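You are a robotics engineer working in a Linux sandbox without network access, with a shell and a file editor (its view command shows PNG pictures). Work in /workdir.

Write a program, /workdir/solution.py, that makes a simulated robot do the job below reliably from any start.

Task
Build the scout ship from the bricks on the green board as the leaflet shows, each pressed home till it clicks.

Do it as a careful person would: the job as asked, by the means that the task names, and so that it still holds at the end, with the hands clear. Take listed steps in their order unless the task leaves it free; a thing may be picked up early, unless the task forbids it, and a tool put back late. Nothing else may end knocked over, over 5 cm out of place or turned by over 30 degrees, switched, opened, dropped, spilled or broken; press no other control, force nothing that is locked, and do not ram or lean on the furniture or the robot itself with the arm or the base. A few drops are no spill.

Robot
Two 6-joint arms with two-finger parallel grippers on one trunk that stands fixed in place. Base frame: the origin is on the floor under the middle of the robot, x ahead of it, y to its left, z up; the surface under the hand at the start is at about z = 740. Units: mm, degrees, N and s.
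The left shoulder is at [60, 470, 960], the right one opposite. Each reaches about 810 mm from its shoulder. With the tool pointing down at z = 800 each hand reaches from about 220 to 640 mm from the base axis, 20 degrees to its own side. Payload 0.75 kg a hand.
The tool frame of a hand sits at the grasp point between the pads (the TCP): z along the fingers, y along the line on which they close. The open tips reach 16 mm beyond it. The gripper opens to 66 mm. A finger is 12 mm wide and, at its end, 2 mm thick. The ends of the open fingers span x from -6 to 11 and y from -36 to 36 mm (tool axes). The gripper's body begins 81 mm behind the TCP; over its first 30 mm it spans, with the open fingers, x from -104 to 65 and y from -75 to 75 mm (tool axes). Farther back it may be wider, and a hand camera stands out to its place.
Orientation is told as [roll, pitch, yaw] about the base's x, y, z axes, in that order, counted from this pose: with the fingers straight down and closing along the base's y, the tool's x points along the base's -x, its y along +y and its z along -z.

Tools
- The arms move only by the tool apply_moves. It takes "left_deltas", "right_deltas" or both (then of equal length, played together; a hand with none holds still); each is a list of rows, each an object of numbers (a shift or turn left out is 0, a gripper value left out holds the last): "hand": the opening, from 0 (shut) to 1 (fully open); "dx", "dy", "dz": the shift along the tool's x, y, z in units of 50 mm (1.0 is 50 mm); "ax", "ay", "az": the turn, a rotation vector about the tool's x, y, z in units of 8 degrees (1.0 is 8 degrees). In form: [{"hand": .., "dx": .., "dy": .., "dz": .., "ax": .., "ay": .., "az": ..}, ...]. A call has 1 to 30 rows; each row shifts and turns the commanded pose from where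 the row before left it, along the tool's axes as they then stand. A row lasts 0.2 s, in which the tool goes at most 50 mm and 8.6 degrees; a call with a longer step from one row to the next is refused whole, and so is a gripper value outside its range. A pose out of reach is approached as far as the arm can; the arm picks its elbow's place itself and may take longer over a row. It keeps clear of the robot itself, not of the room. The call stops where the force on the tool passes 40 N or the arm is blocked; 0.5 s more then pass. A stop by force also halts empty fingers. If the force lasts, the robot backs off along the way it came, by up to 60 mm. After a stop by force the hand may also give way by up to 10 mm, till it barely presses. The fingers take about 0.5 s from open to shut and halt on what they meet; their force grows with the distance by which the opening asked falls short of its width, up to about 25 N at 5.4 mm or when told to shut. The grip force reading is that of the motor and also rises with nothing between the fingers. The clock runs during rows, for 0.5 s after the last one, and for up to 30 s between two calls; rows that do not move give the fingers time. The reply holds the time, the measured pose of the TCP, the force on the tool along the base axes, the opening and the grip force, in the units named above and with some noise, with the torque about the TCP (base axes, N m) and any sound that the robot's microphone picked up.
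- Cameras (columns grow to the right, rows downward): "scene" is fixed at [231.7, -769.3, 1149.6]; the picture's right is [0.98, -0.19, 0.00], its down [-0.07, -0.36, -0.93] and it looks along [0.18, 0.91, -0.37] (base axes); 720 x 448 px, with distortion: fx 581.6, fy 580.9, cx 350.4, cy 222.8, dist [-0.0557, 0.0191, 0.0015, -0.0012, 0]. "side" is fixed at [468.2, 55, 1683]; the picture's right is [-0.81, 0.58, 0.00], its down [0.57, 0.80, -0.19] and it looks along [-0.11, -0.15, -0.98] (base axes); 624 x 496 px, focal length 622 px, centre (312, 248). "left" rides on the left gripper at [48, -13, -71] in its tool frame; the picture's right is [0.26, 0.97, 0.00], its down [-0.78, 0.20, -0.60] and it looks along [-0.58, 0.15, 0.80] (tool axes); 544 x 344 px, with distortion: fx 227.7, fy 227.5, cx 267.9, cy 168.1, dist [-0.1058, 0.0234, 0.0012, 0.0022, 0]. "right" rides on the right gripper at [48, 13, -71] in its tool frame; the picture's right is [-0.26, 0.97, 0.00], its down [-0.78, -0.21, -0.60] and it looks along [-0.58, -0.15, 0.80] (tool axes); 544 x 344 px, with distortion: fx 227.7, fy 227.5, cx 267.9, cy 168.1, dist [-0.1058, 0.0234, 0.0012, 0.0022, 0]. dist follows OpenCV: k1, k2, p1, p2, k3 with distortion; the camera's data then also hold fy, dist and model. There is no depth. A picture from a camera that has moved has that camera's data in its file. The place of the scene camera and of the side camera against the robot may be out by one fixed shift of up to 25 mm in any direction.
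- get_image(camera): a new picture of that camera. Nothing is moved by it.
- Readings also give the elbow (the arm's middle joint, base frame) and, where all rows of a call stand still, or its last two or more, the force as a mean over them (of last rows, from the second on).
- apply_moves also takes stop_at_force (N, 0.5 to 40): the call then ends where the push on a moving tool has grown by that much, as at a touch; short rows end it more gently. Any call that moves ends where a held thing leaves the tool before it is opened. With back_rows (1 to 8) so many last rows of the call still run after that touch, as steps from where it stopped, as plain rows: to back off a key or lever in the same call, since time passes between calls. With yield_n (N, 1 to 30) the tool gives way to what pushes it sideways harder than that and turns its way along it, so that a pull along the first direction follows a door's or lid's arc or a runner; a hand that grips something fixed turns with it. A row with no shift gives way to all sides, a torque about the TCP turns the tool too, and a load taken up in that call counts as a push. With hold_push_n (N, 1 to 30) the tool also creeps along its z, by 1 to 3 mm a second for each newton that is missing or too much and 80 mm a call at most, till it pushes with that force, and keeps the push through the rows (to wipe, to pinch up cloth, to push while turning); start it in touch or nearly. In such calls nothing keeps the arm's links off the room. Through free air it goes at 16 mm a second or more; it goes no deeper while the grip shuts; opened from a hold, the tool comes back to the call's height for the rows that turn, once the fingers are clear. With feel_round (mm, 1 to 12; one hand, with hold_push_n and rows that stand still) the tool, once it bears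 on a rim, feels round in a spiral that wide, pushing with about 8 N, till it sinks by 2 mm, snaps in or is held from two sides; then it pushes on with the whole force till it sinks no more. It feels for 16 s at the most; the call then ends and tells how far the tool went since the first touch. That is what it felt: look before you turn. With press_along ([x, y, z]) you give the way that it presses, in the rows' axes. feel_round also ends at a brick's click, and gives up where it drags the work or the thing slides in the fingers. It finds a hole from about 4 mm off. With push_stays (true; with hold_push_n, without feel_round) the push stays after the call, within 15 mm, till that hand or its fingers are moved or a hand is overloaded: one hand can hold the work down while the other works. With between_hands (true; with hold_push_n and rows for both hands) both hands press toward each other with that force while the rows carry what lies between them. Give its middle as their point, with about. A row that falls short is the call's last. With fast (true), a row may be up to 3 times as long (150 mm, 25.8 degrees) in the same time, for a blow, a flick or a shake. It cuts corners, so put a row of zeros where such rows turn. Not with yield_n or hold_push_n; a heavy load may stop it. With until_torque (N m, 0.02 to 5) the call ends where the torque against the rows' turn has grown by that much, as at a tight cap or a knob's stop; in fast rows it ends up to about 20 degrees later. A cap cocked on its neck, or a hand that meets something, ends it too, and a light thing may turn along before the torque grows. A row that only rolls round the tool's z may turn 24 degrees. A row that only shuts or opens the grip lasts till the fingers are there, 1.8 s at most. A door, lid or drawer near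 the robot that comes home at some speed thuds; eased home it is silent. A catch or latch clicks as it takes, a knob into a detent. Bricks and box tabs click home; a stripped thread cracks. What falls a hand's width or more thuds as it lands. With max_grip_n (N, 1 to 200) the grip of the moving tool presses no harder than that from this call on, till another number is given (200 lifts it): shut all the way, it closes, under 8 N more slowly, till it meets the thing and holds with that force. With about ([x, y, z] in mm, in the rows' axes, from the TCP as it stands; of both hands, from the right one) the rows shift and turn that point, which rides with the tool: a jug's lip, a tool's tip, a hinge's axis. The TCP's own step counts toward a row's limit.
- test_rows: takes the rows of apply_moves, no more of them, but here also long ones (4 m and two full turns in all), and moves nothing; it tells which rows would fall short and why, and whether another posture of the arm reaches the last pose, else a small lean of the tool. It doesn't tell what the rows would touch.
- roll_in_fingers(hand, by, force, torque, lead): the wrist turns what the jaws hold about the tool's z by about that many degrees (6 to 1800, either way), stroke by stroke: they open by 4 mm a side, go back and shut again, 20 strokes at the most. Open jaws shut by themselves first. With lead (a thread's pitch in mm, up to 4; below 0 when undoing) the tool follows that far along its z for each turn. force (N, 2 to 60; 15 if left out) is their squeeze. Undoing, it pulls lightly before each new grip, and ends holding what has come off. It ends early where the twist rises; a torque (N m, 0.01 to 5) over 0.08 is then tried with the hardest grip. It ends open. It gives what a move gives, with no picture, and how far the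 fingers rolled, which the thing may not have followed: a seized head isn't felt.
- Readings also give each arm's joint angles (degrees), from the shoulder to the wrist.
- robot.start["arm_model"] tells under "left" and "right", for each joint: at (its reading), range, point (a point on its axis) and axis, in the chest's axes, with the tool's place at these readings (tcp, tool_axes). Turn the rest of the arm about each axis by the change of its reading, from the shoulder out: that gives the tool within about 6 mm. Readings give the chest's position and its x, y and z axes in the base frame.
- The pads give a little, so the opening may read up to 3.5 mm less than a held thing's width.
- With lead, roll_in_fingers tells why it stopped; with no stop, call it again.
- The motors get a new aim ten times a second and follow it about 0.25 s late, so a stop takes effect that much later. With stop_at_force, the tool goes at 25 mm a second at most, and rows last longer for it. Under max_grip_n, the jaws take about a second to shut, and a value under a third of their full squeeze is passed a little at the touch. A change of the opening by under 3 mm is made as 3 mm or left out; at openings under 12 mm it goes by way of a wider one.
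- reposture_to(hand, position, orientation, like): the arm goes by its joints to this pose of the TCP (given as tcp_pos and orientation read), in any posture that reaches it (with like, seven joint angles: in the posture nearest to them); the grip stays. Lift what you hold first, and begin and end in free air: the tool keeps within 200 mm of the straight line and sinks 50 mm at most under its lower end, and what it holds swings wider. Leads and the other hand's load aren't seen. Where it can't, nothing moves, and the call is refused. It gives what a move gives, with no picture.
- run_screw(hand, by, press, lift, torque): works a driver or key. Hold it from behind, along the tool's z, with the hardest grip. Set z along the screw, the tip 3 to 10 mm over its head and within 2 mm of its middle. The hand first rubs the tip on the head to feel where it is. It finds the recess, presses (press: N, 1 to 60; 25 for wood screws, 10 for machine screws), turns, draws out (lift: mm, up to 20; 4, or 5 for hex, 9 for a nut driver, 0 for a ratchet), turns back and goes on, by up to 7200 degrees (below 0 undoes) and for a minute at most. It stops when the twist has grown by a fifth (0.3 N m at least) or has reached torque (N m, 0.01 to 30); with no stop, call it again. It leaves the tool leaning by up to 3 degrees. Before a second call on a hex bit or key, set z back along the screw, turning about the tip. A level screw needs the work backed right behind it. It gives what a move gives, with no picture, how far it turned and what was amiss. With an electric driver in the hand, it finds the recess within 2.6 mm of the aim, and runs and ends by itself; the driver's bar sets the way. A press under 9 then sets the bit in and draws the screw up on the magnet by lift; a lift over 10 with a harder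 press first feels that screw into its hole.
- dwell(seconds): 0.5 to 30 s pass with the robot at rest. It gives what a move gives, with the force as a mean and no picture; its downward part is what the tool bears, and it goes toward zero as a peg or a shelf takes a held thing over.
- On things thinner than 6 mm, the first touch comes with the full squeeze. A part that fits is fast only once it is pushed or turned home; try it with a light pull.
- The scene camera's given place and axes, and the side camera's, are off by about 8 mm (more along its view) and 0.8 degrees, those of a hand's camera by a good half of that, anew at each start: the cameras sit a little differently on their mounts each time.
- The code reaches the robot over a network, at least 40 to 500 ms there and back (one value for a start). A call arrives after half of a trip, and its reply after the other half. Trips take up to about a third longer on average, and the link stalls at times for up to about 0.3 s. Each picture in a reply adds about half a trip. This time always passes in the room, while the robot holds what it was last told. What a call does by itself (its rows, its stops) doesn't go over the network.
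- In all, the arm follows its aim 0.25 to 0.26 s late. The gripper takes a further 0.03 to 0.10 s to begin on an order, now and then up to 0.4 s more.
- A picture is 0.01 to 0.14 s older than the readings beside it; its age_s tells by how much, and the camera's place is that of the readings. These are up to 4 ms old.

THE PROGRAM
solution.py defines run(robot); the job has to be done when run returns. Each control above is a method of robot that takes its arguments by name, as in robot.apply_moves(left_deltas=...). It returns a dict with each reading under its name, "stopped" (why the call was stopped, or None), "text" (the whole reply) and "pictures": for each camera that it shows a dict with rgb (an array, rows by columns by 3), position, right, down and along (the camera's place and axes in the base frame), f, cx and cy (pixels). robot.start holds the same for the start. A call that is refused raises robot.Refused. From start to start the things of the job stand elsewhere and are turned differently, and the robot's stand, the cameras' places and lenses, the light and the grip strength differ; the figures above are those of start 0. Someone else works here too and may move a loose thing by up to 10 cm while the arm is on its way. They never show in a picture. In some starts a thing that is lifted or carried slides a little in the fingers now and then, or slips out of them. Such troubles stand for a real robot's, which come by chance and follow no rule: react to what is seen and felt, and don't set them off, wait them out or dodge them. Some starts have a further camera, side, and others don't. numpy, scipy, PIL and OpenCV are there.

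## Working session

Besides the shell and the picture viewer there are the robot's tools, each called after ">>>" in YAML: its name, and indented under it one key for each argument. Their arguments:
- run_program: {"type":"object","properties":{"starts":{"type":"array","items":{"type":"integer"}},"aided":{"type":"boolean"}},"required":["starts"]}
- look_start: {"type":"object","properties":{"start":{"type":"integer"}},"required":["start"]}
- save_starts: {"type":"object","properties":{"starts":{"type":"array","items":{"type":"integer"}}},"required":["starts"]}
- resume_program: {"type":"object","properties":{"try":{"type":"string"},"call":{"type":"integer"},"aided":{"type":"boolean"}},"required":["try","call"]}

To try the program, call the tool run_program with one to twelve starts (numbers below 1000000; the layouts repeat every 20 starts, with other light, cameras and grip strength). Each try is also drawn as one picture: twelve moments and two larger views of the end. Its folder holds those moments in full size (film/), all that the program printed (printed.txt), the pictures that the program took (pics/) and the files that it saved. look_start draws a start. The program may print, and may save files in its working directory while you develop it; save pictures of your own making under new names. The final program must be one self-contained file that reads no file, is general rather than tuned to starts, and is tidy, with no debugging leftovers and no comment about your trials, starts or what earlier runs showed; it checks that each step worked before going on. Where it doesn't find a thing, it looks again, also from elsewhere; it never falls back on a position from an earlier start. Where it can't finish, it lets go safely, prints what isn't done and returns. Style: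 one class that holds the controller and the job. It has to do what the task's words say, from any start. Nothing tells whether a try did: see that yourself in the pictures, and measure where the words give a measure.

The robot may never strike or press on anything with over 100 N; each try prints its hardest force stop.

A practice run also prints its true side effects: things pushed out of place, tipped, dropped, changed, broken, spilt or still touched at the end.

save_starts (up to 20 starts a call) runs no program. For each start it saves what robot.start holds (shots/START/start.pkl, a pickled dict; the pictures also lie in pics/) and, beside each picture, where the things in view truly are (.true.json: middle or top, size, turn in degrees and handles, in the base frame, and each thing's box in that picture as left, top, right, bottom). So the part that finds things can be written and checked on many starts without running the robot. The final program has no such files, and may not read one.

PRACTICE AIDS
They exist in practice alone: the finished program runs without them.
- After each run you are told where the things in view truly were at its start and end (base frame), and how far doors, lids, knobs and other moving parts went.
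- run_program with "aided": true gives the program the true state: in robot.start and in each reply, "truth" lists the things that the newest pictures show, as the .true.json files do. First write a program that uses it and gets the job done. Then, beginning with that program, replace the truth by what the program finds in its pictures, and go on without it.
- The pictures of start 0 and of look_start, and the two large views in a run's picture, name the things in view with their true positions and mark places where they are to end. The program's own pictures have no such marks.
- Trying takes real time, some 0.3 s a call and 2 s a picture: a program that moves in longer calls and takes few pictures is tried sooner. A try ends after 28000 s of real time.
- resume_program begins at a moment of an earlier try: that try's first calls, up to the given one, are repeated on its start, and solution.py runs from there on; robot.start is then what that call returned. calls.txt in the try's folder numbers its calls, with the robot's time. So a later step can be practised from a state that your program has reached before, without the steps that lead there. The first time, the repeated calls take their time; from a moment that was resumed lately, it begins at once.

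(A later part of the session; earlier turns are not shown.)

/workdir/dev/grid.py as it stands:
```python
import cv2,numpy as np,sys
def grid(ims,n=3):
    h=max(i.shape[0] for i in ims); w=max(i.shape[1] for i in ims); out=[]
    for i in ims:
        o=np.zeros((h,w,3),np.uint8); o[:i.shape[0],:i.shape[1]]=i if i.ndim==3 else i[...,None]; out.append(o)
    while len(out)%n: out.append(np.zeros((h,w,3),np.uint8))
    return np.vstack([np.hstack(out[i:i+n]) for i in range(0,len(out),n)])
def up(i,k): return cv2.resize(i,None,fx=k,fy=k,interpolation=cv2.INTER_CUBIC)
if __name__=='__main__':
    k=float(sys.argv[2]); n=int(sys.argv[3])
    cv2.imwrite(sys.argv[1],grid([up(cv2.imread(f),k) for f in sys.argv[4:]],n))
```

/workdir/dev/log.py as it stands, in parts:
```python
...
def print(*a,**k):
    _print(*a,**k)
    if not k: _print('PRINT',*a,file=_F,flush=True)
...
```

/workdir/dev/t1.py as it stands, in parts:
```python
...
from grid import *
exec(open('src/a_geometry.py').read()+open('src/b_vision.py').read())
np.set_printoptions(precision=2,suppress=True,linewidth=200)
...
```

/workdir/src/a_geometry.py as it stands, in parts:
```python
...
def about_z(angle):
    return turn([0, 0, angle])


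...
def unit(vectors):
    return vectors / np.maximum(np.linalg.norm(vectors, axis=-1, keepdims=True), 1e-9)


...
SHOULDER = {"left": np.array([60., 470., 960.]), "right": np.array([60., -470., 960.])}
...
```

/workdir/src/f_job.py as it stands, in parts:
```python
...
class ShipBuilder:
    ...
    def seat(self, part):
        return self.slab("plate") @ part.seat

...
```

```bash
cd /workdir && awk '/===== red/{f=1} f' runs/034_start45/o.txt | grep -v "SNAP" | cut -c1-130 | head -48; awk '/===== red/{f=1} f' runs/034_start45/o.txt | grep -v "SNAP\|^      t=" | cut -c1-130 | sed -n '32,75p'
```

```text
===== red [-24.    0.   19.2] t=846
SEARCH t=846
  view 95 t=852 l {'b': (45, 45), 'p': (76, 76)} [429.63  41.87 -89.79 382.55  35.56  91.77] 4
  view 96 t=856 l {'b': (87, 87), 'p': (86, 86)} [429.62  41.89 -89.79 382.49  35.57  91.77] 4
  fit red [446.1   17.17 753.  ] (98, True, 0, -48)
TAKE t=856 red left cost 20 open 30 tooltilt 8 q [-49.  58.  51.  -3.  63.  -3.] want [ -6.07   0.   -21.08   0.     8.     0.  ]
  view 97 t=861 l {'b': (39, 39), 'p': (40, 40)} [429.63  41.87 -89.79 382.54  35.51  91.79] 4
    close goal z 753.43
    fingers 0 15.4 z 751.66
    fingers 30 29.4 z 751.15
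    fingers 0 15.4 z 752.05
    fingers 30 29.4 z 751.92
    fingers 0 15.4 z 753.98
    fingers 0 14.7 z 753.88
  view 98 t=886 l {'b': (39, 39), 'p': (35, 35)} [429.62  41.91 -89.79 382.69  35.51  91.82] 3
  grip 98 32 [-1.91  0.28 -0.73] 14.7
  lifted True
  held [ -6.36  -0.   -21.58  -0.     7.56   0.  ] 14.7
HOVER t=886
  view 99 t=891 l {'b': (61, 61), 'p': (85, 91)} [429.64  41.88 -89.79 382.56  35.15  91.8 ] 3
      seen [ 0.78 -1.08 29.71  0.09  0.46 -0.03]
  grip 99 31 [-1.68 -0.28 -0.1 ] 14.7
      t=894 [-0.1  -0.03 14.28 -0.08  0.12  0.03] [-3.4, 4.3, 0.1] 14.7
  view 100 t=894 l {'b': (61, 61), 'p': (77, 83)} [429.71  41.84 -89.79 382.67  35.24  91.9 ] 3
      seen [-0.15  0.27 14.28 -0.11  0.16 -0.06]
  grip 100 31 [-1.62 -0.49 -0.19] 14.7
      t=896 [-0.21  0.47  6.06  0.1  -0.22 -0.05] [-1.6, 1.8, 1.3] 14.7
LAND t=896
      t=898 [-1.55 -0.04  2.68 -0.1   0.07 -0.11] [0.1, 0.5, 4.9] 14.7
  landed [-0.92 -0.04  1.7 ] inhand [-2.11  0.56] [0.1, 0.5, 4.9]
      t=899 [-1.12 -0.23  1.42 -0.31  0.28  0.14] [2.1, -5.0, 10.1] 14.7
      t=900 [-1.06 -0.17  1.43 -0.41  0.38  0.11] [3.3, -5.4, 8.8] 14.7
      t=901 [-1.1  -0.17  1.43 -0.41  0.48  0.1 ] [-1.1, -0.8, 7.0] 14.7
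      t=902 [-1.11 -0.27  1.43 -0.41  0.48  0.1 ] [1.3, -5.7, 10.1] 14.7
      t=903 [-0.52 -0.09  1.44 -0.4   0.28  0.11] [0.9, -1.4, 6.3] 14.7
      t=904 [ 0.08 -0.02  1.44 -0.4   0.28  0.1 ] [3.8, -8.1, 9.5] 14.7
  slid t=904 [0 0] [ 0.08 -0.02  1.44] [3.8, -8.1, 9.5]
      t=905 [ 0.01 -0.22  1.14 -0.4   0.18  0.11] [-3.4, 4.9, 16.5] 14.7
      t=906 [ 0.06 -0.25 -0.65 -0.5   0.28  0.07] [2.3, -2.7, 20.7] 14.7
      t=908 [ 0.26 -0.15 -1.45 -0.49  0.28 -0.04] [2.5, -4.2, 24.1] 14.7
      t=909 [ 0.2  -0.25 -1.54 -0.49  0.18 -0.03] [2.3, -3.2, 28.2] 14.7
      t=911 [ 0.28 -0.26 -1.54 -0.49 -0.02 -0.01] [-2.7, 3.5, 26.9] 14.7
      t=912 [ 0.18 -0.25 -1.73 -0.49 -0.03 -0.11] [1.0, -1.0, 31.8] 14.7
      t=913 [-0.26 -0.23 -1.6   0.01 -0.32  0.02] [-1.8, 2.4, 11.7] 14.7
  pushed t=913 3.17 [-0.26 -0.23 -1.6   0.01 -0.32  0.02] clicks 7
LET_GO t=913
    fingers 25 24.8 z 772.82
      t=916 [-4.71 -2.44 14.95] [0.6, -1.1, -1.5] 24.8
PRESS t=916
    fingers 6 5.5 z 804.57
  view 101 t=917 l {'b': (53, 53), 'p': (79, 80)} [429.75  41.82 -89.78 382.86  35.01  91.82] 5
      seen [-6.42 -3.78 22.86]
  pushed t=925 7.29 [ 3.73  0.49 -8.19] clicks 7
    fingers 0 0.0 z 797.22
  view 102 t=928 l {'b': (45, 45), 'p': (86, 86)} [429.73  41.82 -89.78 382.69  35.19  91.86] 5
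      seen [ 1.18  0.98 15.48]
  pushed t=936 8.63 [ 2.25  6.18 -8.27] clicks 7
  view 103 t=938 l {'b': (46, 46), 'p': (82, 82)} [429.79  41.8  -89.78 382.9   35.05  91.82] 5
      seen [-3.31  5.22 19.  ]
  pushed t=947 11.4 [ 2.77 -4.1  -7.73] clicks 7
  view 104 t=948 l {'b': (46, 46), 'p': (83, 83)} [429.77  41.82 -89.77 382.84  35.54  91.84] 5
      seen [-1.8  -5.09 17.79]
  pushed t=957 8.62 [ 3.72 -3.98 -6.22] clicks 7
  view 105 t=958 l {'b': (46, 46), 'p': (88, 88)} [429.74  41.82 -89.77 382.81  34.91  91.7 ] 5
      seen [ 1.95 -3.91 17.19]
  pushed t=966 10.35 [ 0.62  6.05 -6.17] clicks 7
    fingers 25 25.1 z 801.86
  view 106 t=969 l {'b': (72, 72), 'p': (93, 94)} [429.79  41.77 -89.77 382.73  35.26  91.96] 5
      seen [-3.31  5.33 19.9 ]
    close goal z 777.34
    fingers 0 0.0 z 780.2
    fingers 0 0.0 z 780.1
    fingers 30 29.9 z 780.19
PRINT red brick: the fingers didn't close squarely on the red brick
RECOVER t=988
SEARCH t=990
  view 107 t=992 l {'b': (95, 95), 'p': (127, 127)} [429.81  41.65 -89.75 382.76  35.26  91.97] 6
  view 108 t=995 l {'b': (117, 117), 'p': (111, 111)} [429.82  41.62 -89.75 382.82  35.49  91.83] 6
  fit red [383.71  10.97 773.6 ] None
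  view 109 t=1003 r {'b': (111, 111), 'p': (89, 92)} [429.72  41.66 -89.76 382.78  35.13  91.76] 5
  view 110 t=1007 r {'b': (67, 67), 'p': (82, 82)} [429.72  41.63 -89.79 382.72  34.93  91.8 ] 6
  fit red [384.01 -27.78 752.06] (94, True, 140, -74)
TAKE t=1007 red right cost 217 open 30 tooltilt 0 q [ 54.  52.  64.  -2.  64. 126.] want [ -0.7    0.   -12.25 169.14   0.   -61.5
  view 111 t=1018 r {'b': (34, 34), 'p': (47, 47)} [429.75  41.91 -89.79 382.88  35.45  91.91] 5
    close goal z 752.0
    fingers 0 15.6 z 751.46
    fingers 0 15.2 z 751.37
  view 112 t=1031 r {'b': (28, 28), 'p': (38, 46)} [429.77  41.89 -89.78 382.77  35.37  91.93] 4
  grip 112 22 [-0.24 -0.17  0.02] 15.2
  lifted True
  held [ -0.09   0.   -11.51 169.22   0.   -61.36] 15.2
SET_DOWN t=1031
```

```bash
cd /workdir && python3 dev/ov.py 034_start45 98 99 100 101 102 106
```

```text
(no output)
```

View /workdir/view/a.png

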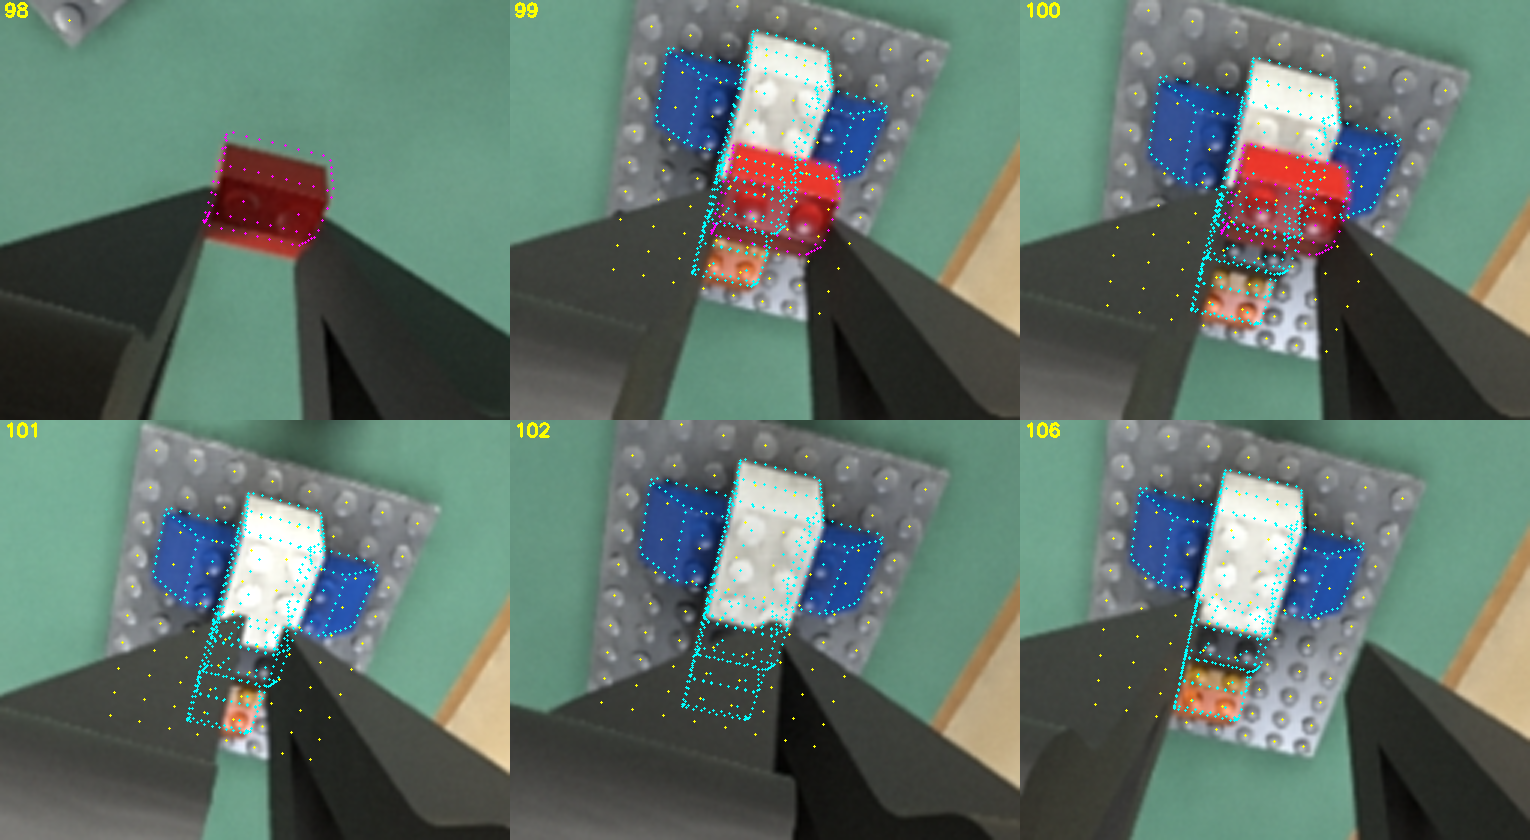

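```bash
cd /workdir && awk '/===== white \[-20/{f=1} f' runs/034_start51/o.txt | grep -v "SNAP" | cut -c1-170 | head -64
```

```text
===== white [-20.    0.    9.6] t=364
SEARCH t=364
TAKE t=364 white left cost 21 open 38 tooltilt 16 q [-65.  50.  71.   4.  45.  75.] want [ -6.23   0.   -19.    16.1   16.1   88.95]
  view 55 t=370 l {'b': (29, 34), 'p': (5, 5)} [432.52 -62.43 -90.26 388.41  11.19  -1.39] 7
    close goal z 748.98
    fingers 0 23.8 z 749.27
    fingers 0 22.7 z 749.29
  view 56 t=377 l {'b': (35, 35), 'p': (0, 0)} [432.53 -62.43 -90.26 388.4   11.16  -1.39] 6
  grip 56 29 [-0.26 -0.39 -0.  ] 22.7
  lifted True
  held [ -5.79  -0.   -18.82  16.64  16.64  88.88] 22.7
SET_DOWN t=377
  view 57 t=380 l {'b': (71, 71), 'p': (24, 32)} [432.44 -62.51 -90.25 388.59  11.64  -1.44] 7
  grip 57 34 [-0.25 -0.58  0.  ] 22.7
LET_GO t=384
    fingers 33 32.8 z 750.65
SEARCH t=387
  view 58 t=388 l {'b': (123, 123), 'p': (104, 105)} [432.17 -62.49 -90.19 388.08  12.01  -1.34] 8
  view 59 t=392 l {'b': (79, 79), 'p': (69, 69)} [432.21 -62.54 -90.19 387.93  12.21  -1.41] 8
  fit white [426.41  83.68 753.  ] (202, True, 0, -9)
TAKE t=392 white left cost 0 open 30 tooltilt 0 q [-47.  49.  70.   1.  62. 138.] want [ -3.75   0.   -20.6    0.     0.   180.  ]
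  view 60 t=400 l {'b': (24, 24), 'p': (54, 54)} [432.25 -62.52 -90.19 387.95  12.21  -1.3 ] 8
    close goal z 752.79
    fingers 0 15.4 z 751.13
    fingers 30 29.4 z 751.13
    fingers 0 15.4 z 751.51
    fingers 30 29.4 z 751.41
    fingers 0 15.7 z 749.86
    fingers 0 14.8 z 749.76
  view 61 t=423 l {'b': (26, 26), 'p': (62, 62)} [432.24 -62.53 -90.19 387.92  12.19  -1.28] 7
  grip 61 20 [ 0.29  0.07 -0.53] 14.8
  lifted True
  held [  -6.2     0.    -17.74   -1.06    0.   -180.  ] 14.8
HOVER t=423
PRINT white brick: the white brick can't be built in as it sits in the fingers
RECOVER t=423
SET_DOWN t=426
  view 62 t=427 l {'b': (21, 21), 'p': (52, 52)} [432.26 -62.55 -90.19 387.84  12.3   -1.34] 7
  grip 62 21 [ 0.24  0.26 -0.45] 14.8
LET_GO t=430
    fingers 25 24.9 z 749.24
SEARCH t=433
  view 63 t=434 l {'b': (63, 63), 'p': (45, 45)} [432.23 -62.47 -90.18 387.78  12.31  -1.25] 8
  view 64 t=438 l {'b': (135, 135), 'p': (70, 70)} [432.29 -62.41 -90.22 388.12  12.14  -1.2 ] 8
  fit white [425.49  95.86 752.88] (225, True, 0, 0)
TAKE t=438 white left cost 0 open 30 tooltilt 0 q [-46.  47.  73.   1.  61. 130.] want [ -3.75   0.   -20.6    0.     0.   180.  ]
  view 65 t=445 l {'b': (25, 25), 'p': (43, 43)} [432.33 -62.42 -90.21 388.19  12.11  -1.18] 8
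    close goal z 752.77
    fingers 0 15.4 z 750.76
    fingers 30 29.4 z 750.96
    fingers 0 15.4 z 751.23
    fingers 30 29.4 z 751.12
    fingers 0 15.4 z 750.04
    fingers 0 14.6 z 750.04
  view 66 t=465 l {'b': (20, 20), 'p': (52, 52)} [432.35 -62.46 -90.22 388.14  12.26  -1.15] 7
  grip 66 21 [ 0.17  0.23 -0.57] 14.6
  lifted True
  held [ -5.08  -0.   -18.1    1.14   0.   180.  ] 14.6
HOVER t=465
PRINT white brick: the white brick can't be built in as it sits in the fingers
RECOVER t=465
SET_DOWN t=468
  view 67 t=469 l {'b': (21, 21), 'p': (52, 52)} [432.34 -62.44 -90.22 387.89  12.31  -1.17] 7
  grip 67 21 [ 0.15  0.27 -0.57] 14.6
```

```bash
cd /workdir && awk '/===== blue \[-16.  16/{f=1} f' runs/034_start58/o.txt | grep -v "SNAP" | cut -c1-200 | head -36;  awk '/===== orange/{f=1} f' runs/034_start59/o.txt | grep -v "SNAP" | cut -c1-150 | head -24
```

```text
===== blue [-16.  16.   0.] t=224
SEARCH t=224
  view 39 t=226 r {'b': (81, 81), 'p': (56, 56)} [ 384.   -108.1   -89.83  333.01  -38.68  -14.74] 7
  view 40 t=229 r {'b': (89, 89), 'p': (83, 87)} [ 384.14 -108.2   -89.81  333.26  -38.91  -14.82] 7
  fit blue [ 334.07 -123.41  752.88] (83, True, 0, 52)
TAKE t=229 blue right cost 0 open 30 tooltilt 0 q [53. 35. 97. -3. 48.  1.] want [ -5.35   0.   -20.6    0.     0.     0.  ]
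  view 41 t=233 r {'b': (58, 58), 'p': (34, 34)} [ 384.08 -108.26  -89.8   333.11  -39.09  -14.92] 7
    close goal z 752.63
    fingers 0 15.5 z 751.66
    fingers 0 14.8 z 751.55
  view 42 t=241 r {'b': (50, 50), 'p': (13, 13)} [ 384.07 -108.27  -89.81  333.11  -39.18  -14.8 ] 6
  grip 42 30 [-0.12 -0.17 -0.05] 14.8
  lifted True
  held [ -4.61  -0.   -19.47  -0.    -0.06   0.  ] 14.8
HOVER t=241
  view 43 t=243 r {'b': (37, 37), 'p': (84, 84)} [ 384.07 -108.25  -89.8   333.01  -39.04  -14.85] 6
      seen [ 0.33  1.35 26.58 -0.    0.69  0.27]
  grip 43 31 [-0.03 -0.08  0.33] 14.8
      t=245 [ 3.27 -0.4  14.32  0.02 -0.13  0.14] [0.7, 0.7, 1.3] 14.8
  view 44 t=245 r {'b': (32, 32), 'p': (74, 74)} [ 384.05 -108.22  -89.79  332.96  -38.85  -14.8 ] 6
      seen [ 3.04 -0.68 14.25  0.01 -0.09  0.1 ]
  grip 44 30 [-0.02  0.02  0.38] 14.8
      t=247 [ 3.11 -0.72  5.62 -0.01 -0.03 -0.25] [-0.4, 0.3, 1.1] 14.8
LAND t=247
      t=248 [ 2.72 -0.28  0.91  0.07 -0.14  0.01] [0.1, 0.1, 9.3] 14.8
  landed [ 2.35 -0.28  1.7 ] inhand [ 0.33 -0.77] [0.1, 0.1, 9.3]
      t=249 [ 2.29 -0.2   1.76 -0.07 -0.74  0.16] [1.5, 4.0, 6.5] 14.8
      t=250 [ 2.07 -0.15  1.76 -0.07 -0.74  0.16] [2.0, 2.4, 5.9] 14.8
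      t=251 [ 1.95 -0.08  1.76 -0.07 -0.74  0.16] [1.8, 4.3, 4.9] 14.8
      t=252 [ 1.95 -0.08  1.76 -0.07 -0.74  0.16] [2.7, 4.9, 7.6] 14.8
      t=253 [ 0.26  0.31  1.8   0.14 -0.46  0.37] [0.9, 0.7, 6.2] 14.8
      t=254 [ 0.16  0.35  1.78  0.03 -0.54  0.16] [2.7, 6.1, 8.3] 14.8
      t=254 [-1.42  0.54  1.9   0.04 -0.24  0.07] [-0.5, 0.8, 3.3] 14.8
      t=255 [-1.33 -0.08  1.39  0.04 -0.33 -0.04] [-1.2, -0.2, 4.5] 14.8
      t=256 [-1.33 -0.08  1.39  0.04 -0.33 -0.04] [-0.5, -2.4, 3.9] 14.8
      t=257 [-1.21 -0.15  1.39  0.04 -0.34 -0.04] [-1.3, -3.9, 3.1] 14.8
===== orange [24.  0.  0.] t=215
SEARCH t=215
  view 31 t=219 l {'b': (78, 79), 'p': (37, 37)} [438.1   -9.14 -89.62 389.77 -10.1   91.71] 9
  view 32 t=222 l {'b': (105, 105), 'p': (43, 43)} [437.97  -9.09 -89.6  389.66  -9.73  91.63] 9
  fit orange [468.78  59.72 752.91] (91, True, 0, 54)
  fit blue [425.46  62.35 752.89] (67, True, 0, -113)
TAKE t=222 orange left cost 9 open 30 tooltilt 0 q [-45.  60.  47.   0.  73. -98.] want [ -5.35   0.   -20.6    0.     0.     0.  ]
  view 33 t=229 l {'b': (66, 66), 'p': (12, 12)} [437.87  -9.12 -89.6  389.55  -9.79  91.65] 9
    close goal z 752.78
    fingers 0 15.7 z 751.17
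    fingers 30 29.5 z 750.27
    fingers 0 15.7 z 750.16
    fingers 0 14.9 z 750.16
  view 34 t=250 l {'b': (58, 58), 'p': (12, 12)} [437.82  -9.08 -89.59 389.54  -9.63  91.66] 8
  grip 34 29 [ 0.27 -0.14 -0.35] 14.9
  lifted True
  held [ -6.87   0.   -17.84   0.    -0.26  -0.  ] 14.9
HOVER t=250
PRINT orange brick: the orange brick can't be built in as it sits in the fingers
RECOVER t=250
SET_DOWN t=253
  view 35 t=254 l {'b': (39, 55), 'p': (0, 0)} [437.85  -9.06 -89.6  389.55  -9.56  91.66] 8
  grip 35 30 [ 0.3  -0.19 -0.37] 14.9
LET_GO t=258
```

```bash
cd /workdir && ls runs/034_start51 | grep -v "^v[0-9]\|^s[0-9]"; sed -n 300,304p runs/034_start51/calls.txt | cut -c1-300; awk '/===== blue \[-16.  16/{f=1} f' runs/034_start58/o.txt | grep -v "SNAP" | cut -c1-200 | sed -n '37,80p' | grep -v "^      t=2[56]"
```

```text
calls.txt
film
film.png
o.txt
pics
printed.txt
solution.py
300 392.3 s apply_moves
301 392.4 s get_image
302 399.4 s apply_moves
303 400.4 s apply_moves
304 400.6 s get_image
  slid t=261 [-0.6  0. ] [0.18 1.24 1.31] [-1.2, -0.9, 3.3]
    t=263 ['heard: click']
  pushed t=264 1.22 [-0.99  1.25  0.29  0.04 -0.24  0.16] clicks 4
LET_GO t=264
    fingers 25 24.7 z 754.25
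  view 45 t=266 r {'b': (38, 38), 'p': (90, 90)} [ 384.06 -108.22  -89.79  331.91  -39.27  -14.29] 6
      seen [ 0.2  -0.11 15.43]
  showing 45 1.0
===== blue [-16. -16.   0.] t=266
SEARCH t=266
  view 46 t=274 l {'b': (71, 71), 'p': (0, 0)} [ 383.95 -108.09  -89.77  331.78  -39.19  -14.27] 6
  view 47 t=277 l {'b': (80, 83), 'p': (57, 72)} [ 384.16 -107.94  -89.81  332.19  -39.44  -14.24] 6
  fit blue [429.98 140.28 744.94] (94, True, 0, 12)
TAKE t=277 blue left cost 12 open 30 tooltilt 0 q [-42.  44.  82.   0.  55. 121.] want [ -3.75   0.   -20.6    0.     0.   180.  ]
  view 48 t=281 l {'b': (55, 56), 'p': (0, 0)} [ 383.91 -107.9   -89.79  332.05  -39.52  -14.21] 6
    close goal z 744.56
    fingers 0 15.5 z 745.03
    fingers 0 14.8 z 745.02
  view 49 t=289 l {'b': (58, 58), 'p': (0, 0)} [ 383.95 -107.95  -89.8   332.12  -39.58  -14.23] 5
  grip 49 34 [-0.36  0.41  0.05] 14.8
  lifted True
  held [ -3.6   -0.   -21.47  -0.14   0.   180.  ] 14.8
HOVER t=289
    t=295 ['stopped in row 24 (left hand): the held thing left the tool; the commanded pose is now the measured one']
PRINT blue brick: the left hand was stopped on its way
RECOVER t=295
SEARCH t=297
  view 50 t=304 r {'b': (86, 86), 'p': (118, 118)} [ 383.92 -108.03  -89.81  332.08  -39.47  -14.24] 6
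  view 51 t=308 r {'b': (132, 137), 'p': (127, 127)} [ 383.93 -108.05  -89.82  331.97  -39.7   -14.24] 6
  view 52 t=311 r {'b': (106, 106), 'p': (107, 107)} [ 384.07 -107.96  -89.82  331.86  -39.43  -14.3 ] 6
  view 53 t=319 l {'b': (74, 74), 'p': (41, 43)} [ 384.11 -107.99  -89.83  331.98  -39.33  -14.33] 6
  view 54 t=322 l {'b': (107, 112), 'p': (81, 89)} [ 384.08 -108.04  -89.84  332.11  -39.58  -14.34] 6
  fit blue [410.42  33.88 752.91] (76, True, 0, 174)
  fit black [412.45  -3.66 752.88] (46, True, 0, 95)
TAKE t=322 blue left cost 15 open 30 tooltilt 0 q [-51.  57.  54.   0.  70. -51.] want [ -3.75   0.   -20.6    0.     0.   180.  ]
```

```bash
cd /workdir && awk '/===== white \[-20/{f=1} f' runs/034_start51/o.txt | grep -v "SNAP" | cut -c1-230 | sed -n '65,100p'
```

```text
LET_GO t=473
    fingers 25 24.6 z 748.82
SEARCH t=475
  view 68 t=476 l {'b': (60, 60), 'p': (45, 45)} [432.29 -62.4  -90.21 387.83  12.43  -1.15] 8
  view 69 t=480 l {'b': (135, 135), 'p': (68, 68)} [432.33 -62.34 -90.24 388.13  12.27  -1.11] 8
  fit white [425.62  96.63 752.87] (214, True, 0, -180)
TAKE t=480 white left cost 0 open 30 tooltilt 0 q [-45.  48.  71.   1.  62. -49.] want [ -3.75   0.   -20.6    0.     0.   180.  ]
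  view 70 t=486 l {'b': (35, 35), 'p': (59, 59)} [432.31 -62.4  -90.24 388.04  12.22  -1.14] 8
    close goal z 752.76
    fingers 0 15.4 z 751.81
    fingers 0 14.6 z 751.73
    t=494 ['stopped in row 4 (left hand): the held thing left the tool; the commanded pose is now the measured one']
PRINT white brick: the left hand was stopped on its way
RECOVER t=494
SEARCH t=496
  view 71 t=497 l {'b': (59, 59), 'p': (86, 86)} [432.34 -62.43 -90.24 388.26  12.36  -1.23] 8
  view 72 t=502 l {'b': (132, 132), 'p': (106, 106)} [432.29 -62.4  -90.23 388.36  12.28  -1.28] 8
  view 73 t=504 l {'b': (111, 111), 'p': (92, 92)} [432.24 -62.35 -90.23 388.27  12.27  -1.3 ] 8
  view 74 t=508 l {'b': (98, 98), 'p': (41, 41)} [432.36 -62.39 -90.24 388.17  12.33  -1.38] 8
  fit white [425.72  97.55 753.02] (139, True, 0, -1)
TAKE t=508 white left cost 0 open 30 tooltilt 0 q [-46.  47.  74.   1.  60. 131.] want [ -3.75   0.   -20.6    0.     0.   180.  ]
  view 75 t=516 l {'b': (24, 24), 'p': (45, 45)} [432.31 -62.48 -90.23 388.1   12.25  -1.33] 8
    close goal z 752.85
    fingers 0 15.4 z 753.09
    fingers 0 14.6 z 753.3
  view 76 t=524 l {'b': (20, 20), 'p': (54, 54)} [432.36 -62.45 -90.24 388.22  12.54  -1.24] 7
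  grip 76 21 [ 0.57 -0.29  0.01] 14.6
  lifted True
  held [  -4.1     0.    -20.54    0.29    0.   -180.  ] 14.6
HOVER t=524
  view 77 t=525 l {'b': (30, 30), 'p': (68, 68)} [432.39 -62.51 -90.22 388.12  12.28  -1.37] 7
      seen [-3.   -0.8  27.79 -0.11  0.25 -0.24]
  grip 77 22 [ 0.38  0.51 -0.5 ] 14.6
      t=528 [-0.45 -0.06 13.26  0.18 -0.05  0.08] [-1.5, 3.8, 0.5] 14.6
  view 78 t=528 l {'b': (25, 25), 'p': (60, 60)} [432.39 -62.54 -90.22 387.94  12.27  -1.3 ] 7
      seen [-0.28  0.02 13.3   0.15 -0.08  0.  ]
```

```bash
cd /workdir && cat > dev/pm.py <<'E'
"""pm.py pattern: jumps of the plate"""
import re,glob,sys,numpy as np
for f in sorted(glob.glob(f'runs/{sys.argv[1]}/o.txt')):
    last=None; col=''; out=[]
    for l in open(f):
        if l.startswith('====='): col=l.split()[1][:3]
        if l.startswith('  view') and col:
            v=np.array(re.findall(r'\[([^\]]*)\]',l)[-1].split(),float); p=v[3:]-np.r_[v[:2],0]
            if last is not None and (np.hypot(*(p-last)[:2])>4 or abs(p-last)[2]>3): out.append(f"{col} v{l.split()[1]} {l.split()[2]} {(p-last).round().astype(int).tolist()}")
            last=p
    print(f.split('/')[1][4:],'; '.join(out))
E
python3 dev/pm.py '034_*'
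```

```text
start40 
start41 
start42 
start44 
start45 
start49 
start51 blu v44 t=286 [-9, 4, 1]; blu v45 t=294 [8, -6, -1]; blu v53 t=356 [5, 3, 1]; bla v86 t=596 [-8, 4, 0]; bla v87 t=601 [-10, 6, 1]
start52 ora v45 t=274 [6, 4, 1]; blu v53 t=328 [4, 2, 0]; blu v61 t=363 [-6, -3, -6]; blu v62 t=371 [-9, -2, -6]; blu v63 t=379 [-6, -3, -5]; blu v64 t=392 [0, 2, 3]; blu v68 t=420 [4, 3, 1]; bla v81 t=517 [4, 2, 1]
start53 blu v48 t=321 [9, 8, 0]; blu v56 t=367 [-8, -6, -2]; bla v76 t=518 [-13, -8, -1]
start55 yel v37 t=353 [5, 4, 1]
start58 yel v30 t=159 [-8, -4, -1]; blu v67 t=469 [-6, 9, -9]; blu v71 t=498 [-7, -4, -1]; bla v84 t=578 [-8, 4, 1]
start59 red v91 t=703 [-4, 2, 1]
```

```bash
cd /workdir && awk '/view 85 t/{f=1} f' runs/034_start51/o.txt | grep -v "SNAP" | cut -c1-130 | head -60
```

```text
  view 85 t=586 r {'b': (27, 27), 'p': (76, 76)} [432.39 -62.44 -90.19 386.94  12.4   -0.92] 6
      seen [ 2.45 -1.64 10.67 -0.38  0.15 -0.11]
  grip 85 33 [-0.48  0.   -0.26] 14.6
      t=588 [ 3.36 -0.06  4.2   0.   -0.12 -0.07] [0.6, 0.0, 1.5] 14.6
LAND t=588
      t=589 [ 3.52  0.38  0.78  0.1  -0.12 -0.05] [0.8, -1.1, 8.4] 14.6
      t=590 [ 3.71  0.82  0.78  0.19 -0.12  0.14] [0.2, -0.9, 7.3] 14.6
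  landed [4.14 0.82 1.7 ] inhand [-0.05 -0.92] [0.2, -0.9, 7.3]
      t=591 [ 3.35  0.31  1.85  0.58 -0.44  0.1 ] [5.2, 6.2, 7.8] 14.6
      t=592 [ 2.53 -0.14  1.64  0.5  -0.34 -0.1 ] [4.9, 4.6, 7.2] 14.6
      t=593 [ 2.27 -0.19  1.66  0.6  -0.44 -0.08] [5.0, 5.8, 8.5] 14.6
      t=594 [ 1.58 -0.48  1.66  0.6  -0.44  0.03] [6.0, 4.2, 8.1] 14.6
      t=594 [ 0.89 -0.62  1.67  0.5  -0.43  0.13] [5.3, 3.5, 7.9] 14.6
      t=595 [ 0.29 -0.62  1.77  0.5  -0.43  0.04] [4.4, 3.1, 7.1] 14.6
      t=596 [-7.81  3.21  1.75  0.23 -0.22  0.53] [-0.4, -4.0, 4.5] 14.6
  slid t=596 [-0.6  0. ] [-7.81  3.21  1.75] [-0.4, -4.0, 4.5]
  view 86 t=596 r {'b': (18, 18), 'p': (76, 76)} [432.4  -62.42 -90.19 379.12  16.15  -0.49] 6
      seen [ 0.06 -0.45  1.88  0.25 -0.26  0.07]
      t=598 [ 0.06 -0.35  1.78  0.25 -0.26  0.07] [1.1, -1.0, 5.0] 14.6
      t=599 [ 0.06 -0.35  1.78  0.25 -0.26  0.07] [0.9, -0.2, 6.4] 14.6
      t=600 [-0.04 -0.36  1.78  0.26 -0.26 -0.12] [1.6, -1.9, 5.9] 14.6
      t=600 [-0.14 -0.27  1.78  0.26 -0.26 -0.22] [0.0, -3.9, 4.5] 14.6
      t=601 [-9.89  5.69  1.78  0.27 -0.27  0.88] [1.5, 0.6, 4.9] 14.6
  slid t=601 [-0.6  0. ] [-9.89  5.69  1.78] [1.5, 0.6, 4.9]
  view 87 t=601 r {'b': (21, 22), 'p': (76, 77)} [432.39 -62.41 -90.2  369.1   21.91   0.62] 6
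      seen [ 0.24 -0.02  1.66  0.3  -0.24 -0.22]
      t=603 [ 0.24  0.08  1.56  0.3  -0.25 -0.22] [1.4, 1.2, 5.5] 14.6
      t=604 [ 0.23  0.02  1.45  0.39 -0.25 -0.11] [3.1, 1.7, 8.2] 14.6
      t=605 [ 0.26  0.07  1.47  0.49 -0.35 -0.1 ] [2.9, 1.3, 7.6] 14.6
      t=606 [ 0.16  0.08  1.47  0.49 -0.35 -0.1 ] [5.0, 3.0, 6.8] 14.6
      t=607 [ 0.16  0.01  1.46  0.59 -0.36 -0.1 ] [5.8, 4.3, 7.5] 14.6
      t=607 [-0.02 -0.09  1.38  0.78 -0.47 -0.08] [4.8, 1.2, 5.8] 14.6
      t=608 [-1.34 -0.63  1.17  0.59 -0.35  0.03] [4.6, 1.1, 5.6] 14.6
      t=609 [-1.38 -0.65  1.15  0.59 -0.25  0.02] [1.5, -0.4, 4.1] 14.6
      t=610 [-1.37 -0.58  1.15  0.49 -0.24  0.12] [-1.7, -4.2, 1.9] 14.6
      t=611 [-1.27 -0.48  1.15  0.49 -0.24  0.11] [-2.3, -3.5, 4.6] 14.6
      t=612 [-1.27 -0.38  1.15  0.49 -0.24  0.11] [-1.7, -2.7, 3.3] 14.6
      t=612 [-0.37  0.98  1.34  0.49 -0.25  0.09] [-2.9, -5.2, 2.1] 14.6
      t=613 [-0.31  1.    1.31  0.59 -0.16  0.08] [1.9, 2.9, 7.4] 14.6
      t=614 [-0.31  1.03  1.31  0.69 -0.16 -0.01] [2.2, 3.2, 6.5] 14.6
      t=615 [-0.26  0.94  1.24  0.88 -0.37  0.01] [2.8, 5.3, 8.1] 14.6
  slid t=615 [-0.6  0. ] [-0.26  0.94  1.24] [2.8, 5.3, 8.1]
      t=616 [-0.59  0.5   0.93  0.79 -0.27  0.01] [1.9, 3.0, 15.9] 14.6
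    t=617 ['heard: click']
      t=617 [-0.59  0.23 -0.16  0.59 -0.25  0.11] [-0.6, 0.2, 18.2] 14.6
      t=618 [-0.69  0.33 -0.06  0.59 -0.25  0.11] [0.3, -0.4, 6.1] 14.6
  pushed t=618 1.41 [-0.69  0.33 -0.06  0.59 -0.25  0.11] clicks 7
LET_GO t=618
    fingers 25 24.6 z 762.51
      t=621 [-2.53 -1.33 12.45] [1.9, 2.3, -2.6] 24.6
  view 88 t=621 r {'b': (25, 28), 'p': (78, 84)} [432.39 -62.39 -90.2  368.29  22.42   0.91] 6
      seen [-1.77 -1.9  12.43]
  showing 88 1.0
===== red [-24.    0.   19.2] t=621
SEARCH t=621
  view 89 t=624 r {'b': (66, 69), 'p': (62, 72)} [432.14 -62.51 -90.23 368.12  22.36   0.89] 6
  view 90 t=628 r {'b': (72, 72), 'p': (17, 17)} [432.11 -62.56 -90.24 368.06  22.22   0.87] 6
  fit red [484.99 -95.83 752.84] (63, True, 0, -161)
TAKE t=628 red right cost 4 open 30 tooltilt 0 q [  41.   56.   56.    3.   68. -154.] want [ -5.35   0.   -20.6    0.     0.     
  view 91 t=634 r {'b': (43, 43), 'p': (7, 7)} [432.   -62.56 -90.25 367.95  22.31   0.91] 6
```

```bash
cd /workdir && cat > dev/sf.py <<'E'
"""sf.py pattern: rebuilds the sideways force of each slide step"""
import re,glob,sys,numpy as np
exec(open('src/a_geometry.py').read())
H=[0,0,0,90,-90,0,0,0]
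rows=[]
for f in sorted(sum((glob.glob(f'runs/{p}/o.txt') for p in sys.argv[1:]),[])):
    k=-1; steps=None
    for l in open(f):
        if l.startswith('====='): k+=1; seat=np.array(re.findall(r'\[([^\]]*)\]',l)[0].split(),float)
        if l.startswith('  view'):
            hand={'l':'left','r':'right'}[l.split()[3]]; pl=np.array(re.findall(r'\[([^\]]*)\]',l)[-1].split(),float)[3:]
        v=[np.array(x.replace(',',' ').split(),float) for x in re.findall(r'\[([^\]]*)\]',l)] if l.startswith(('  landed','      t=','      seen [','  slid')) else None
        if l.startswith('  landed'): steps=[(v[0][:3],v[2][2])]
        elif l.startswith('      seen [') and steps is not None: steps=[(v[0][:3],6)]
        elif l.startswith('      t=') and steps is not None: steps.append((v[0][:3],v[1][2]))
        elif l.startswith('  slid') and steps:
            pos=pl[:2]+about_z(pl[2])[:2,:2]@seat[:2]; o=unit(pos-SHOULDER[hand][:2]); ax=np.array([o,[-o[1],o[0]]])@about_z(pl[2]+H[k])[:2,:2]
            F=np.zeros(2); s=[]
            for (a,la),(b,lb) in zip(steps,steps[1:]):
                miss=ax@(v[0]-a[:2]); F=np.where(F*miss<0,.3*F,F)+[.9,.4]*miss/max(np.linalg.norm(miss),.6)
                d=ax@(b-a)[:2]; s.append((*F,*d,lb,*miss))
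            rows.append((f,k,np.array(s))); steps=[(v[1],6)]
        elif l.startswith(('LET_GO',)): steps=None
A=np.vstack([s for _,_,s in rows if len(s)])
np.set_printoptions(precision=2,suppress=True,linewidth=150)
for ax,edges in((1,[0,.4,.8,1.2,1.6,2,2.4,2.8,3.2,4.1]),(0,[0,1,2,3,4,5,6,7,9.1])):
    for lo,hi in zip(edges,edges[1:]):
        m=(abs(A[:,ax])>=lo)&(abs(A[:,ax])<hi); d=A[m,2+ax]*np.sign(A[m,ax])
        print('rt'[ax],lo,hi,m.sum(),'moved>.3: %.2f'%(d>.3).mean(),'>1.5: %.2f'%(d>1.5).mean(),'>4:',(d>4).sum())
print(A[np.hypot(A[:,2],A[:,3])>3.5])
E
python3 dev/sf.py '034_*' '026_*' '025_*'
```

```text
t 0 0.4 1007 moved>.3: 0.10 >1.5: 0.02 >4: 10
t 0.4 0.8 647 moved>.3: 0.13 >1.5: 0.03 >4: 2
t 0.8 1.2 423 moved>.3: 0.21 >1.5: 0.07 >4: 13
t 1.2 1.6 301 moved>.3: 0.22 >1.5: 0.07 >4: 11
t 1.6 2 218 moved>.3: 0.25 >1.5: 0.07 >4: 6
t 2 2.4 153 moved>.3: 0.25 >1.5: 0.08 >4: 4
t 2.4 2.8 110 moved>.3: 0.32 >1.5: 0.14 >4: 7
t 2.8 3.2 59 moved>.3: 0.37 >1.5: 0.17 >4: 3
t 3.2 4.1 58 moved>.3: 0.29 >1.5: 0.17 >4: 3
r 0 1 905 moved>.3: 0.15 >1.5: 0.04 >4: 2
r 1 2 563 moved>.3: 0.14 >1.5: 0.01 >4: 0
r 2 3 408 moved>.3: 0.18 >1.5: 0.02 >4: 0
r 3 4 337 moved>.3: 0.26 >1.5: 0.06 >4: 0
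r 4 5 267 moved>.3: 0.27 >1.5: 0.05 >4: 0
r 5 6 187 moved>.3: 0.26 >1.5: 0.09 >4: 0
r 6 7 156 moved>.3: 0.26 >1.5: 0.04 >4: 0
r 7 9.1 157 moved>.3: 0.40 >1.5: 0.06 >4: 0
[[ -4.46   2.97  -2.41  15.38   1.2   -0.73   0.77]
 [ -1.23   0.49   0.76  -6.83   1.1    1.68 -14.62]
 [ -0.26  -0.25   1.22  -5.95   0.6    0.92  -7.79]
 [  0.57   0.31   3.28   2.86   1.8    0.66   0.81]
 [  2.06   1.1    0.94   3.41   2.3    0.77   1.14]
 [ -1.06  -3.16  -1.14 -12.86   2.5   -0.22  -1.45]
 [  0.17   1.43   0.37  11.5    3.2    0.72  10.74]
 [  0.55   0.07  -0.2    5.1    2.4    0.35  -0.76]
 [  1.65  -1.86   0.52 -10.13   1.5    0.78  -1.9 ]
 [  0.49   0.35   0.49   7.02   2.1   -0.17   8.5 ]
 [  0.86  -0.11   4.06  -0.84   4.2    2.8   -0.84]
 [ -8.35   3.82  -1.3    6.24   9.8   -0.31   0.43]
 [ -4.28  -0.89  -0.31 -10.63   6.9   -0.1    1.87]
 [  1.28   1.19   1.74   6.22   0.9    0.68   0.95]
 [ -0.42   3.18   0.23   4.85   3.3   -0.14   0.84]
 [  3.6    2.43   0.41  15.55   2.9    0.19   3.18]
 [  0.04   2.34  -0.03   4.43   2.9   -0.03   1.07]
 [ -4.35  -0.76  -0.69  -6.48   6.    -0.02   1.53]
 [ -3.27   1.37  -2.28   7.45   0.7   -2.19   2.29]
 [  0.02  -1.6    0.23  -8.11   0.9    0.06  -4.95]
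 [  0.04   1.57  -0.17   5.22   0.7    0.14   1.2 ]
 [ -0.13  -0.72   1.25  -3.41   2.1   -0.65  -2.1 ]
 [ -2.4   -2.01  -1.04  -3.87   4.3   -1.58  -1.41]
 [ -3.83   2.27   0.27   8.01   3.2   -0.65   2.35]
 [ -3.8   -1.7   -1.61  -3.84   4.5   -1.02  -0.94]
 [ -0.95   1.12   0.44   5.52   4.9   -0.94   1.98]
 [  0.06   0.4    1.27   7.25   4.3    0.32   4.43]
 [ -3.81  -2.16  -0.51  -5.74   5.    -1.42  -1.19]
 [ -2.59   0.12  -0.08   6.63   4.5   -0.49  -0.49]
 [ -3.04   1.98  -2.02  14.08   2.1   -1.44   1.98]
 [ -1.41   2.72  -0.23   9.71   3.1   -0.24   0.61]
 [ -4.33  -2.98  -1.29  -3.87   5.9   -0.96  -0.36]
 [ -2.43  -1.68   0.22  -5.88   3.6   -1.71  -2.44]
 [ -4.01  -2.15  -1.91  -8.47   3.6   -1.44  -1.28]
 [ -4.32  -1.43  -2.44  -3.48   4.8   -1.55  -1.27]
 [  1.9    0.57   0.27   4.85   4.1    0.27  -0.34]
 [ -2.33   1.18  -0.81   7.14   0.7   -0.34   0.82]
 [  0.87  -0.09   4.33   0.45  -0.3    2.1   -0.51]
 [ -2.86   1.17  -1.36   5.73   1.2   -0.47   0.9 ]
 [ -5.2    2.21  -1.97   3.99   5.6   -1.55   1.49]
 [ -2.49  -1.09  -0.38  -5.16   1.1   -0.3   -0.69]
 [ -0.86   1.27   0.38   5.29   1.6   -0.38   2.91]
 [ -1.17  -1.2    0.02  -5.45   1.6   -0.04  -2.42]
 [ -1.21   0.84   0.11   7.15   1.    -0.07   3.66]
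 [  1.55   1.47   1.21   4.06   4.7    0.11   0.38]
 [ -1.43   0.49  -1.37   3.31   0.8   -3.07   2.35]
 [ -3.06   1.98  -1.74   4.21   4.7   -1.38   2.13]
 [  0.07  -0.06  -0.19  -4.6    6.5   -0.11   1.02]
 [  0.     1.58  -0.8   14.59   2.5    0.03   4.86]
 [  0.34  -2.52   0.86 -10.1    2.7    0.39  -0.47]
 [  2.92   1.38   2.23   6.16   1.3    0.6    0.58]
 [ -0.74   2.47  -1.23   8.87   4.5    0.03   1.08]
 [ -0.18   1.95  -0.27  11.42   4.9   -0.02   0.53]
 [ -2.02   2.52  -0.14   7.95   2.9   -0.3    0.6 ]
 [  0.96   2.74   0.1    4.68   6.     0.32   0.7 ]
 [ -2.48  -1.14  -1.88  -9.12   1.7   -0.8   -1.08]
 [ -2.32  -1.36  -1.37 -13.36  -0.4   -0.87  -0.68]
 [ -0.1   -1.09  -0.45 -10.69   1.4   -0.22  -2.83]
 [  2.16   1.08   1.28   4.14   1.4    0.56   0.1 ]
 [ -6.81   3.62  -3.58  12.31   6.2   -0.7    0.83]
 [  0.83  -1.82   0.87 -11.29   3.2    0.48  -0.87]
 [ -1.84  -3.36  -1.19 -15.25   4.9   -0.45  -0.75]
 [ -4.43  -0.07  -1.79  -3.72   1.5   -1.55   0.09]
 [ -4.23   1.59  -0.23   7.19   2.1   -1.13   0.4 ]
 [ -0.31  -0.33   2.29  -4.78   0.1    0.82  -0.52]
 [ -2.94   0.82   0.21   6.16  -0.6   -0.51   2.49]
 [ -3.11  -0.15  -1.16  -8.21   1.2   -0.72  -3.67]
 [ -1.21   0.72   1.25   3.58   1.    -1.05   2.35]
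 [ -3.46  -1.28  -1.51  -3.89   1.5   -1.6   -1.33]
 [ -3.49   0.02  -0.2   -5.65   3.6   -0.1    2.56]
 [ -3.13   0.79  -3.12   2.18   1.3   -1.45   0.84]
 [  0.67  -0.24   3.5   -2.03   0.6    1.74  -1.21]
 [ -3.     1.49  -2.43   3.1    3.7   -1.68   1.97]
 [  2.54  -0.24   0.49  -6.3    7.7    0.33   1.27]
 [ -1.94   2.66  -0.56   9.83   6.5   -0.46   1.3 ]
 [ -4.82   2.24  -1.97   3.1    6.2   -0.47   0.79]
 [  1.6   -1.22   0.09  -4.69   1.     0.67  -0.5 ]
 [ -2.95  -0.92  -1.84  -5.29   1.1   -1.59  -1.16]
 [ -0.83   0.12   0.47  -3.77   5.7    0.24   4.12]
 [ -0.06   0.4   -0.31   4.37   0.2   -0.26   4.24]
 [  0.08   0.4    1.45   3.64   1.     0.43   4.89]]
```

```bash
cd /workdir && grep -ln "feel_round" dev/*.py bak/* runs/*/solution.py 2>/dev/null | head -20; for r in $(grep -ln "feel_round" runs/*/solution.py); do d=$(dirname $r); echo "== $d"; grep -ih "felt\|feel\|drag" $d/printed.txt $d/o.txt 2>/dev/null | cut -c1-220 | head -4; done | head -50
```

```text
dev/x4.py
runs/010_start0/solution.py
runs/022_start0/solution.py
== runs/010_start0
feel [-1.61  0.2   2.61 -0.49 -6.84 -1.07] t: 112.4
== runs/022_start0
```

```bash
cd /workdir && cat dev/x4.py | cut -c1-220; grep -v "^  view" runs/022_start0/o.txt | cut -c1-250 | head -40; grep -i -A14 "^feel" runs/010_start0/printed.txt | cut -c1-300 | grep -i "feel\|felt\|heard\|stop"
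```

```text
def run(robot):
    s,(part,)=restore(robot,'020_start0',45); _PICS.extend([0]*100)
    try:
        held=s.held; h=held.hand
        above=lambda x,y,z: s.seat(part)@shifted(x,y,z)@inverse(held.pose)
        s.travel(h,s.reach(h,above(0,0,30))); s.look_at_ship(h)
        for R,F,start in TRIALS:
            P('#### R,F',R,F,start)
            s.go(h,above(*start,12),5); s.look_at_ship(h); s.go(h,above(*start,5),3); s.go(h,above(*start,.5),2,False)
            s.look_at_ship(h)
            s.hear(s.robot.apply_moves(**{h+'_deltas':[dict(dz=0)]*5},hold_push_n=F,feel_round=R)); P(_T(s),_where(s,h),s.now[h+'_contact_force'])
            s.look_at_ship(h)
            s.aim[h]=s.joints(h)
            s.go(h,above(0,0,14),5,False); s.look_at_ship(h)
            s.anchor(h,forward(h,s.joints(h)))
    except Exception: P(traceback.format_exc())
      seen [-3.07  0.93 28.28  0.2   0.15  0.09]
#### R,F 3 15 (2, 1.5)
      t=71 [ 0.95  1.95 10.58  0.26  0.38  0.07] [-1.3, -1.4, -0.1] 14.7
      seen [ 1.12  1.78 10.57  0.23  0.34  0.1 ]
      t=72 [ 2.83  1.07  5.21 -0.15 -0.37  0.07] [0.8, -0.2, 1.1] 14.7
      t=74 [ 2.62  1.17  1.01 -0.28 -0.16 -0.14] [-2.5, -1.9, 3.4] 14.7
      seen [ 2.67  1.02  1.07 -0.3  -0.23 -0.15]
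    t=91 ['the right tool went since the first touch: [0.5, 0.1, -0.1]']
t=91 [ 3.19  0.35  0.89 -0.77 -1.04 -0.38] [0.9, 2.9, 11.4]
      seen [ 1.02  0.6   0.85 -0.77 -1.05 -0.21]
      t=92 [-2.31 -1.67 14.39 -0.16 -0.18  0.46] [-0.1, 0.2, -1.8] 14.7
      seen [-2.67 -1.38 14.33 -0.13 -0.13  0.47]
#### R,F 3 15 (-1, 1)
      t=94 [-1.67  0.25 10.84  0.05 -0.1  -0.03] [-1.6, -2.2, 1.0] 14.7
      seen [-1.38  0.02 10.87  0.02 -0.1   0.04]
      t=95 [ 0.29 -0.25  4.93 -0.08 -0.2   0.03] [-1.6, -1.5, 0.7] 14.7
      t=96 [-0.05 -0.63  1.28 -0.29 -0.3   0.01] [0.9, 1.1, 1.3] 14.7
      seen [-0.18 -0.49  1.26 -0.27 -0.29  0.01]
    t=114 ['the right tool went since the first touch: [0.5, -0.4, -0.7]']
t=114 [ 0.05 -1.45  0.17 -0.49 -0.09  0.01] [-3.3, -5.4, 12.6]
      seen [ 0.97 -0.4   0.29 -0.48 -0.07 -0.07]
      t=115 [ 3.75 -0.95 14.65 -0.34 -0.29  0.06] [-0.7, 0.4, -2.6] 14.7
Traceback (most recent call last):
  File "solution.py", line 1698, in run
    s.go(h,above(0,0,14),5,False); s.look_at_ship(h)
                                   ~~~~~~~~~~~~~~^^^
  File "solution.py", line 1616, in g
    r=f(s,*a,**k); after(s,r,*a,**k); return r
  File "solution.py", line 1480, in look_at_ship
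    raise RuntimeError("the plate isn't where it was")
RuntimeError: the plate isn't where it was
```

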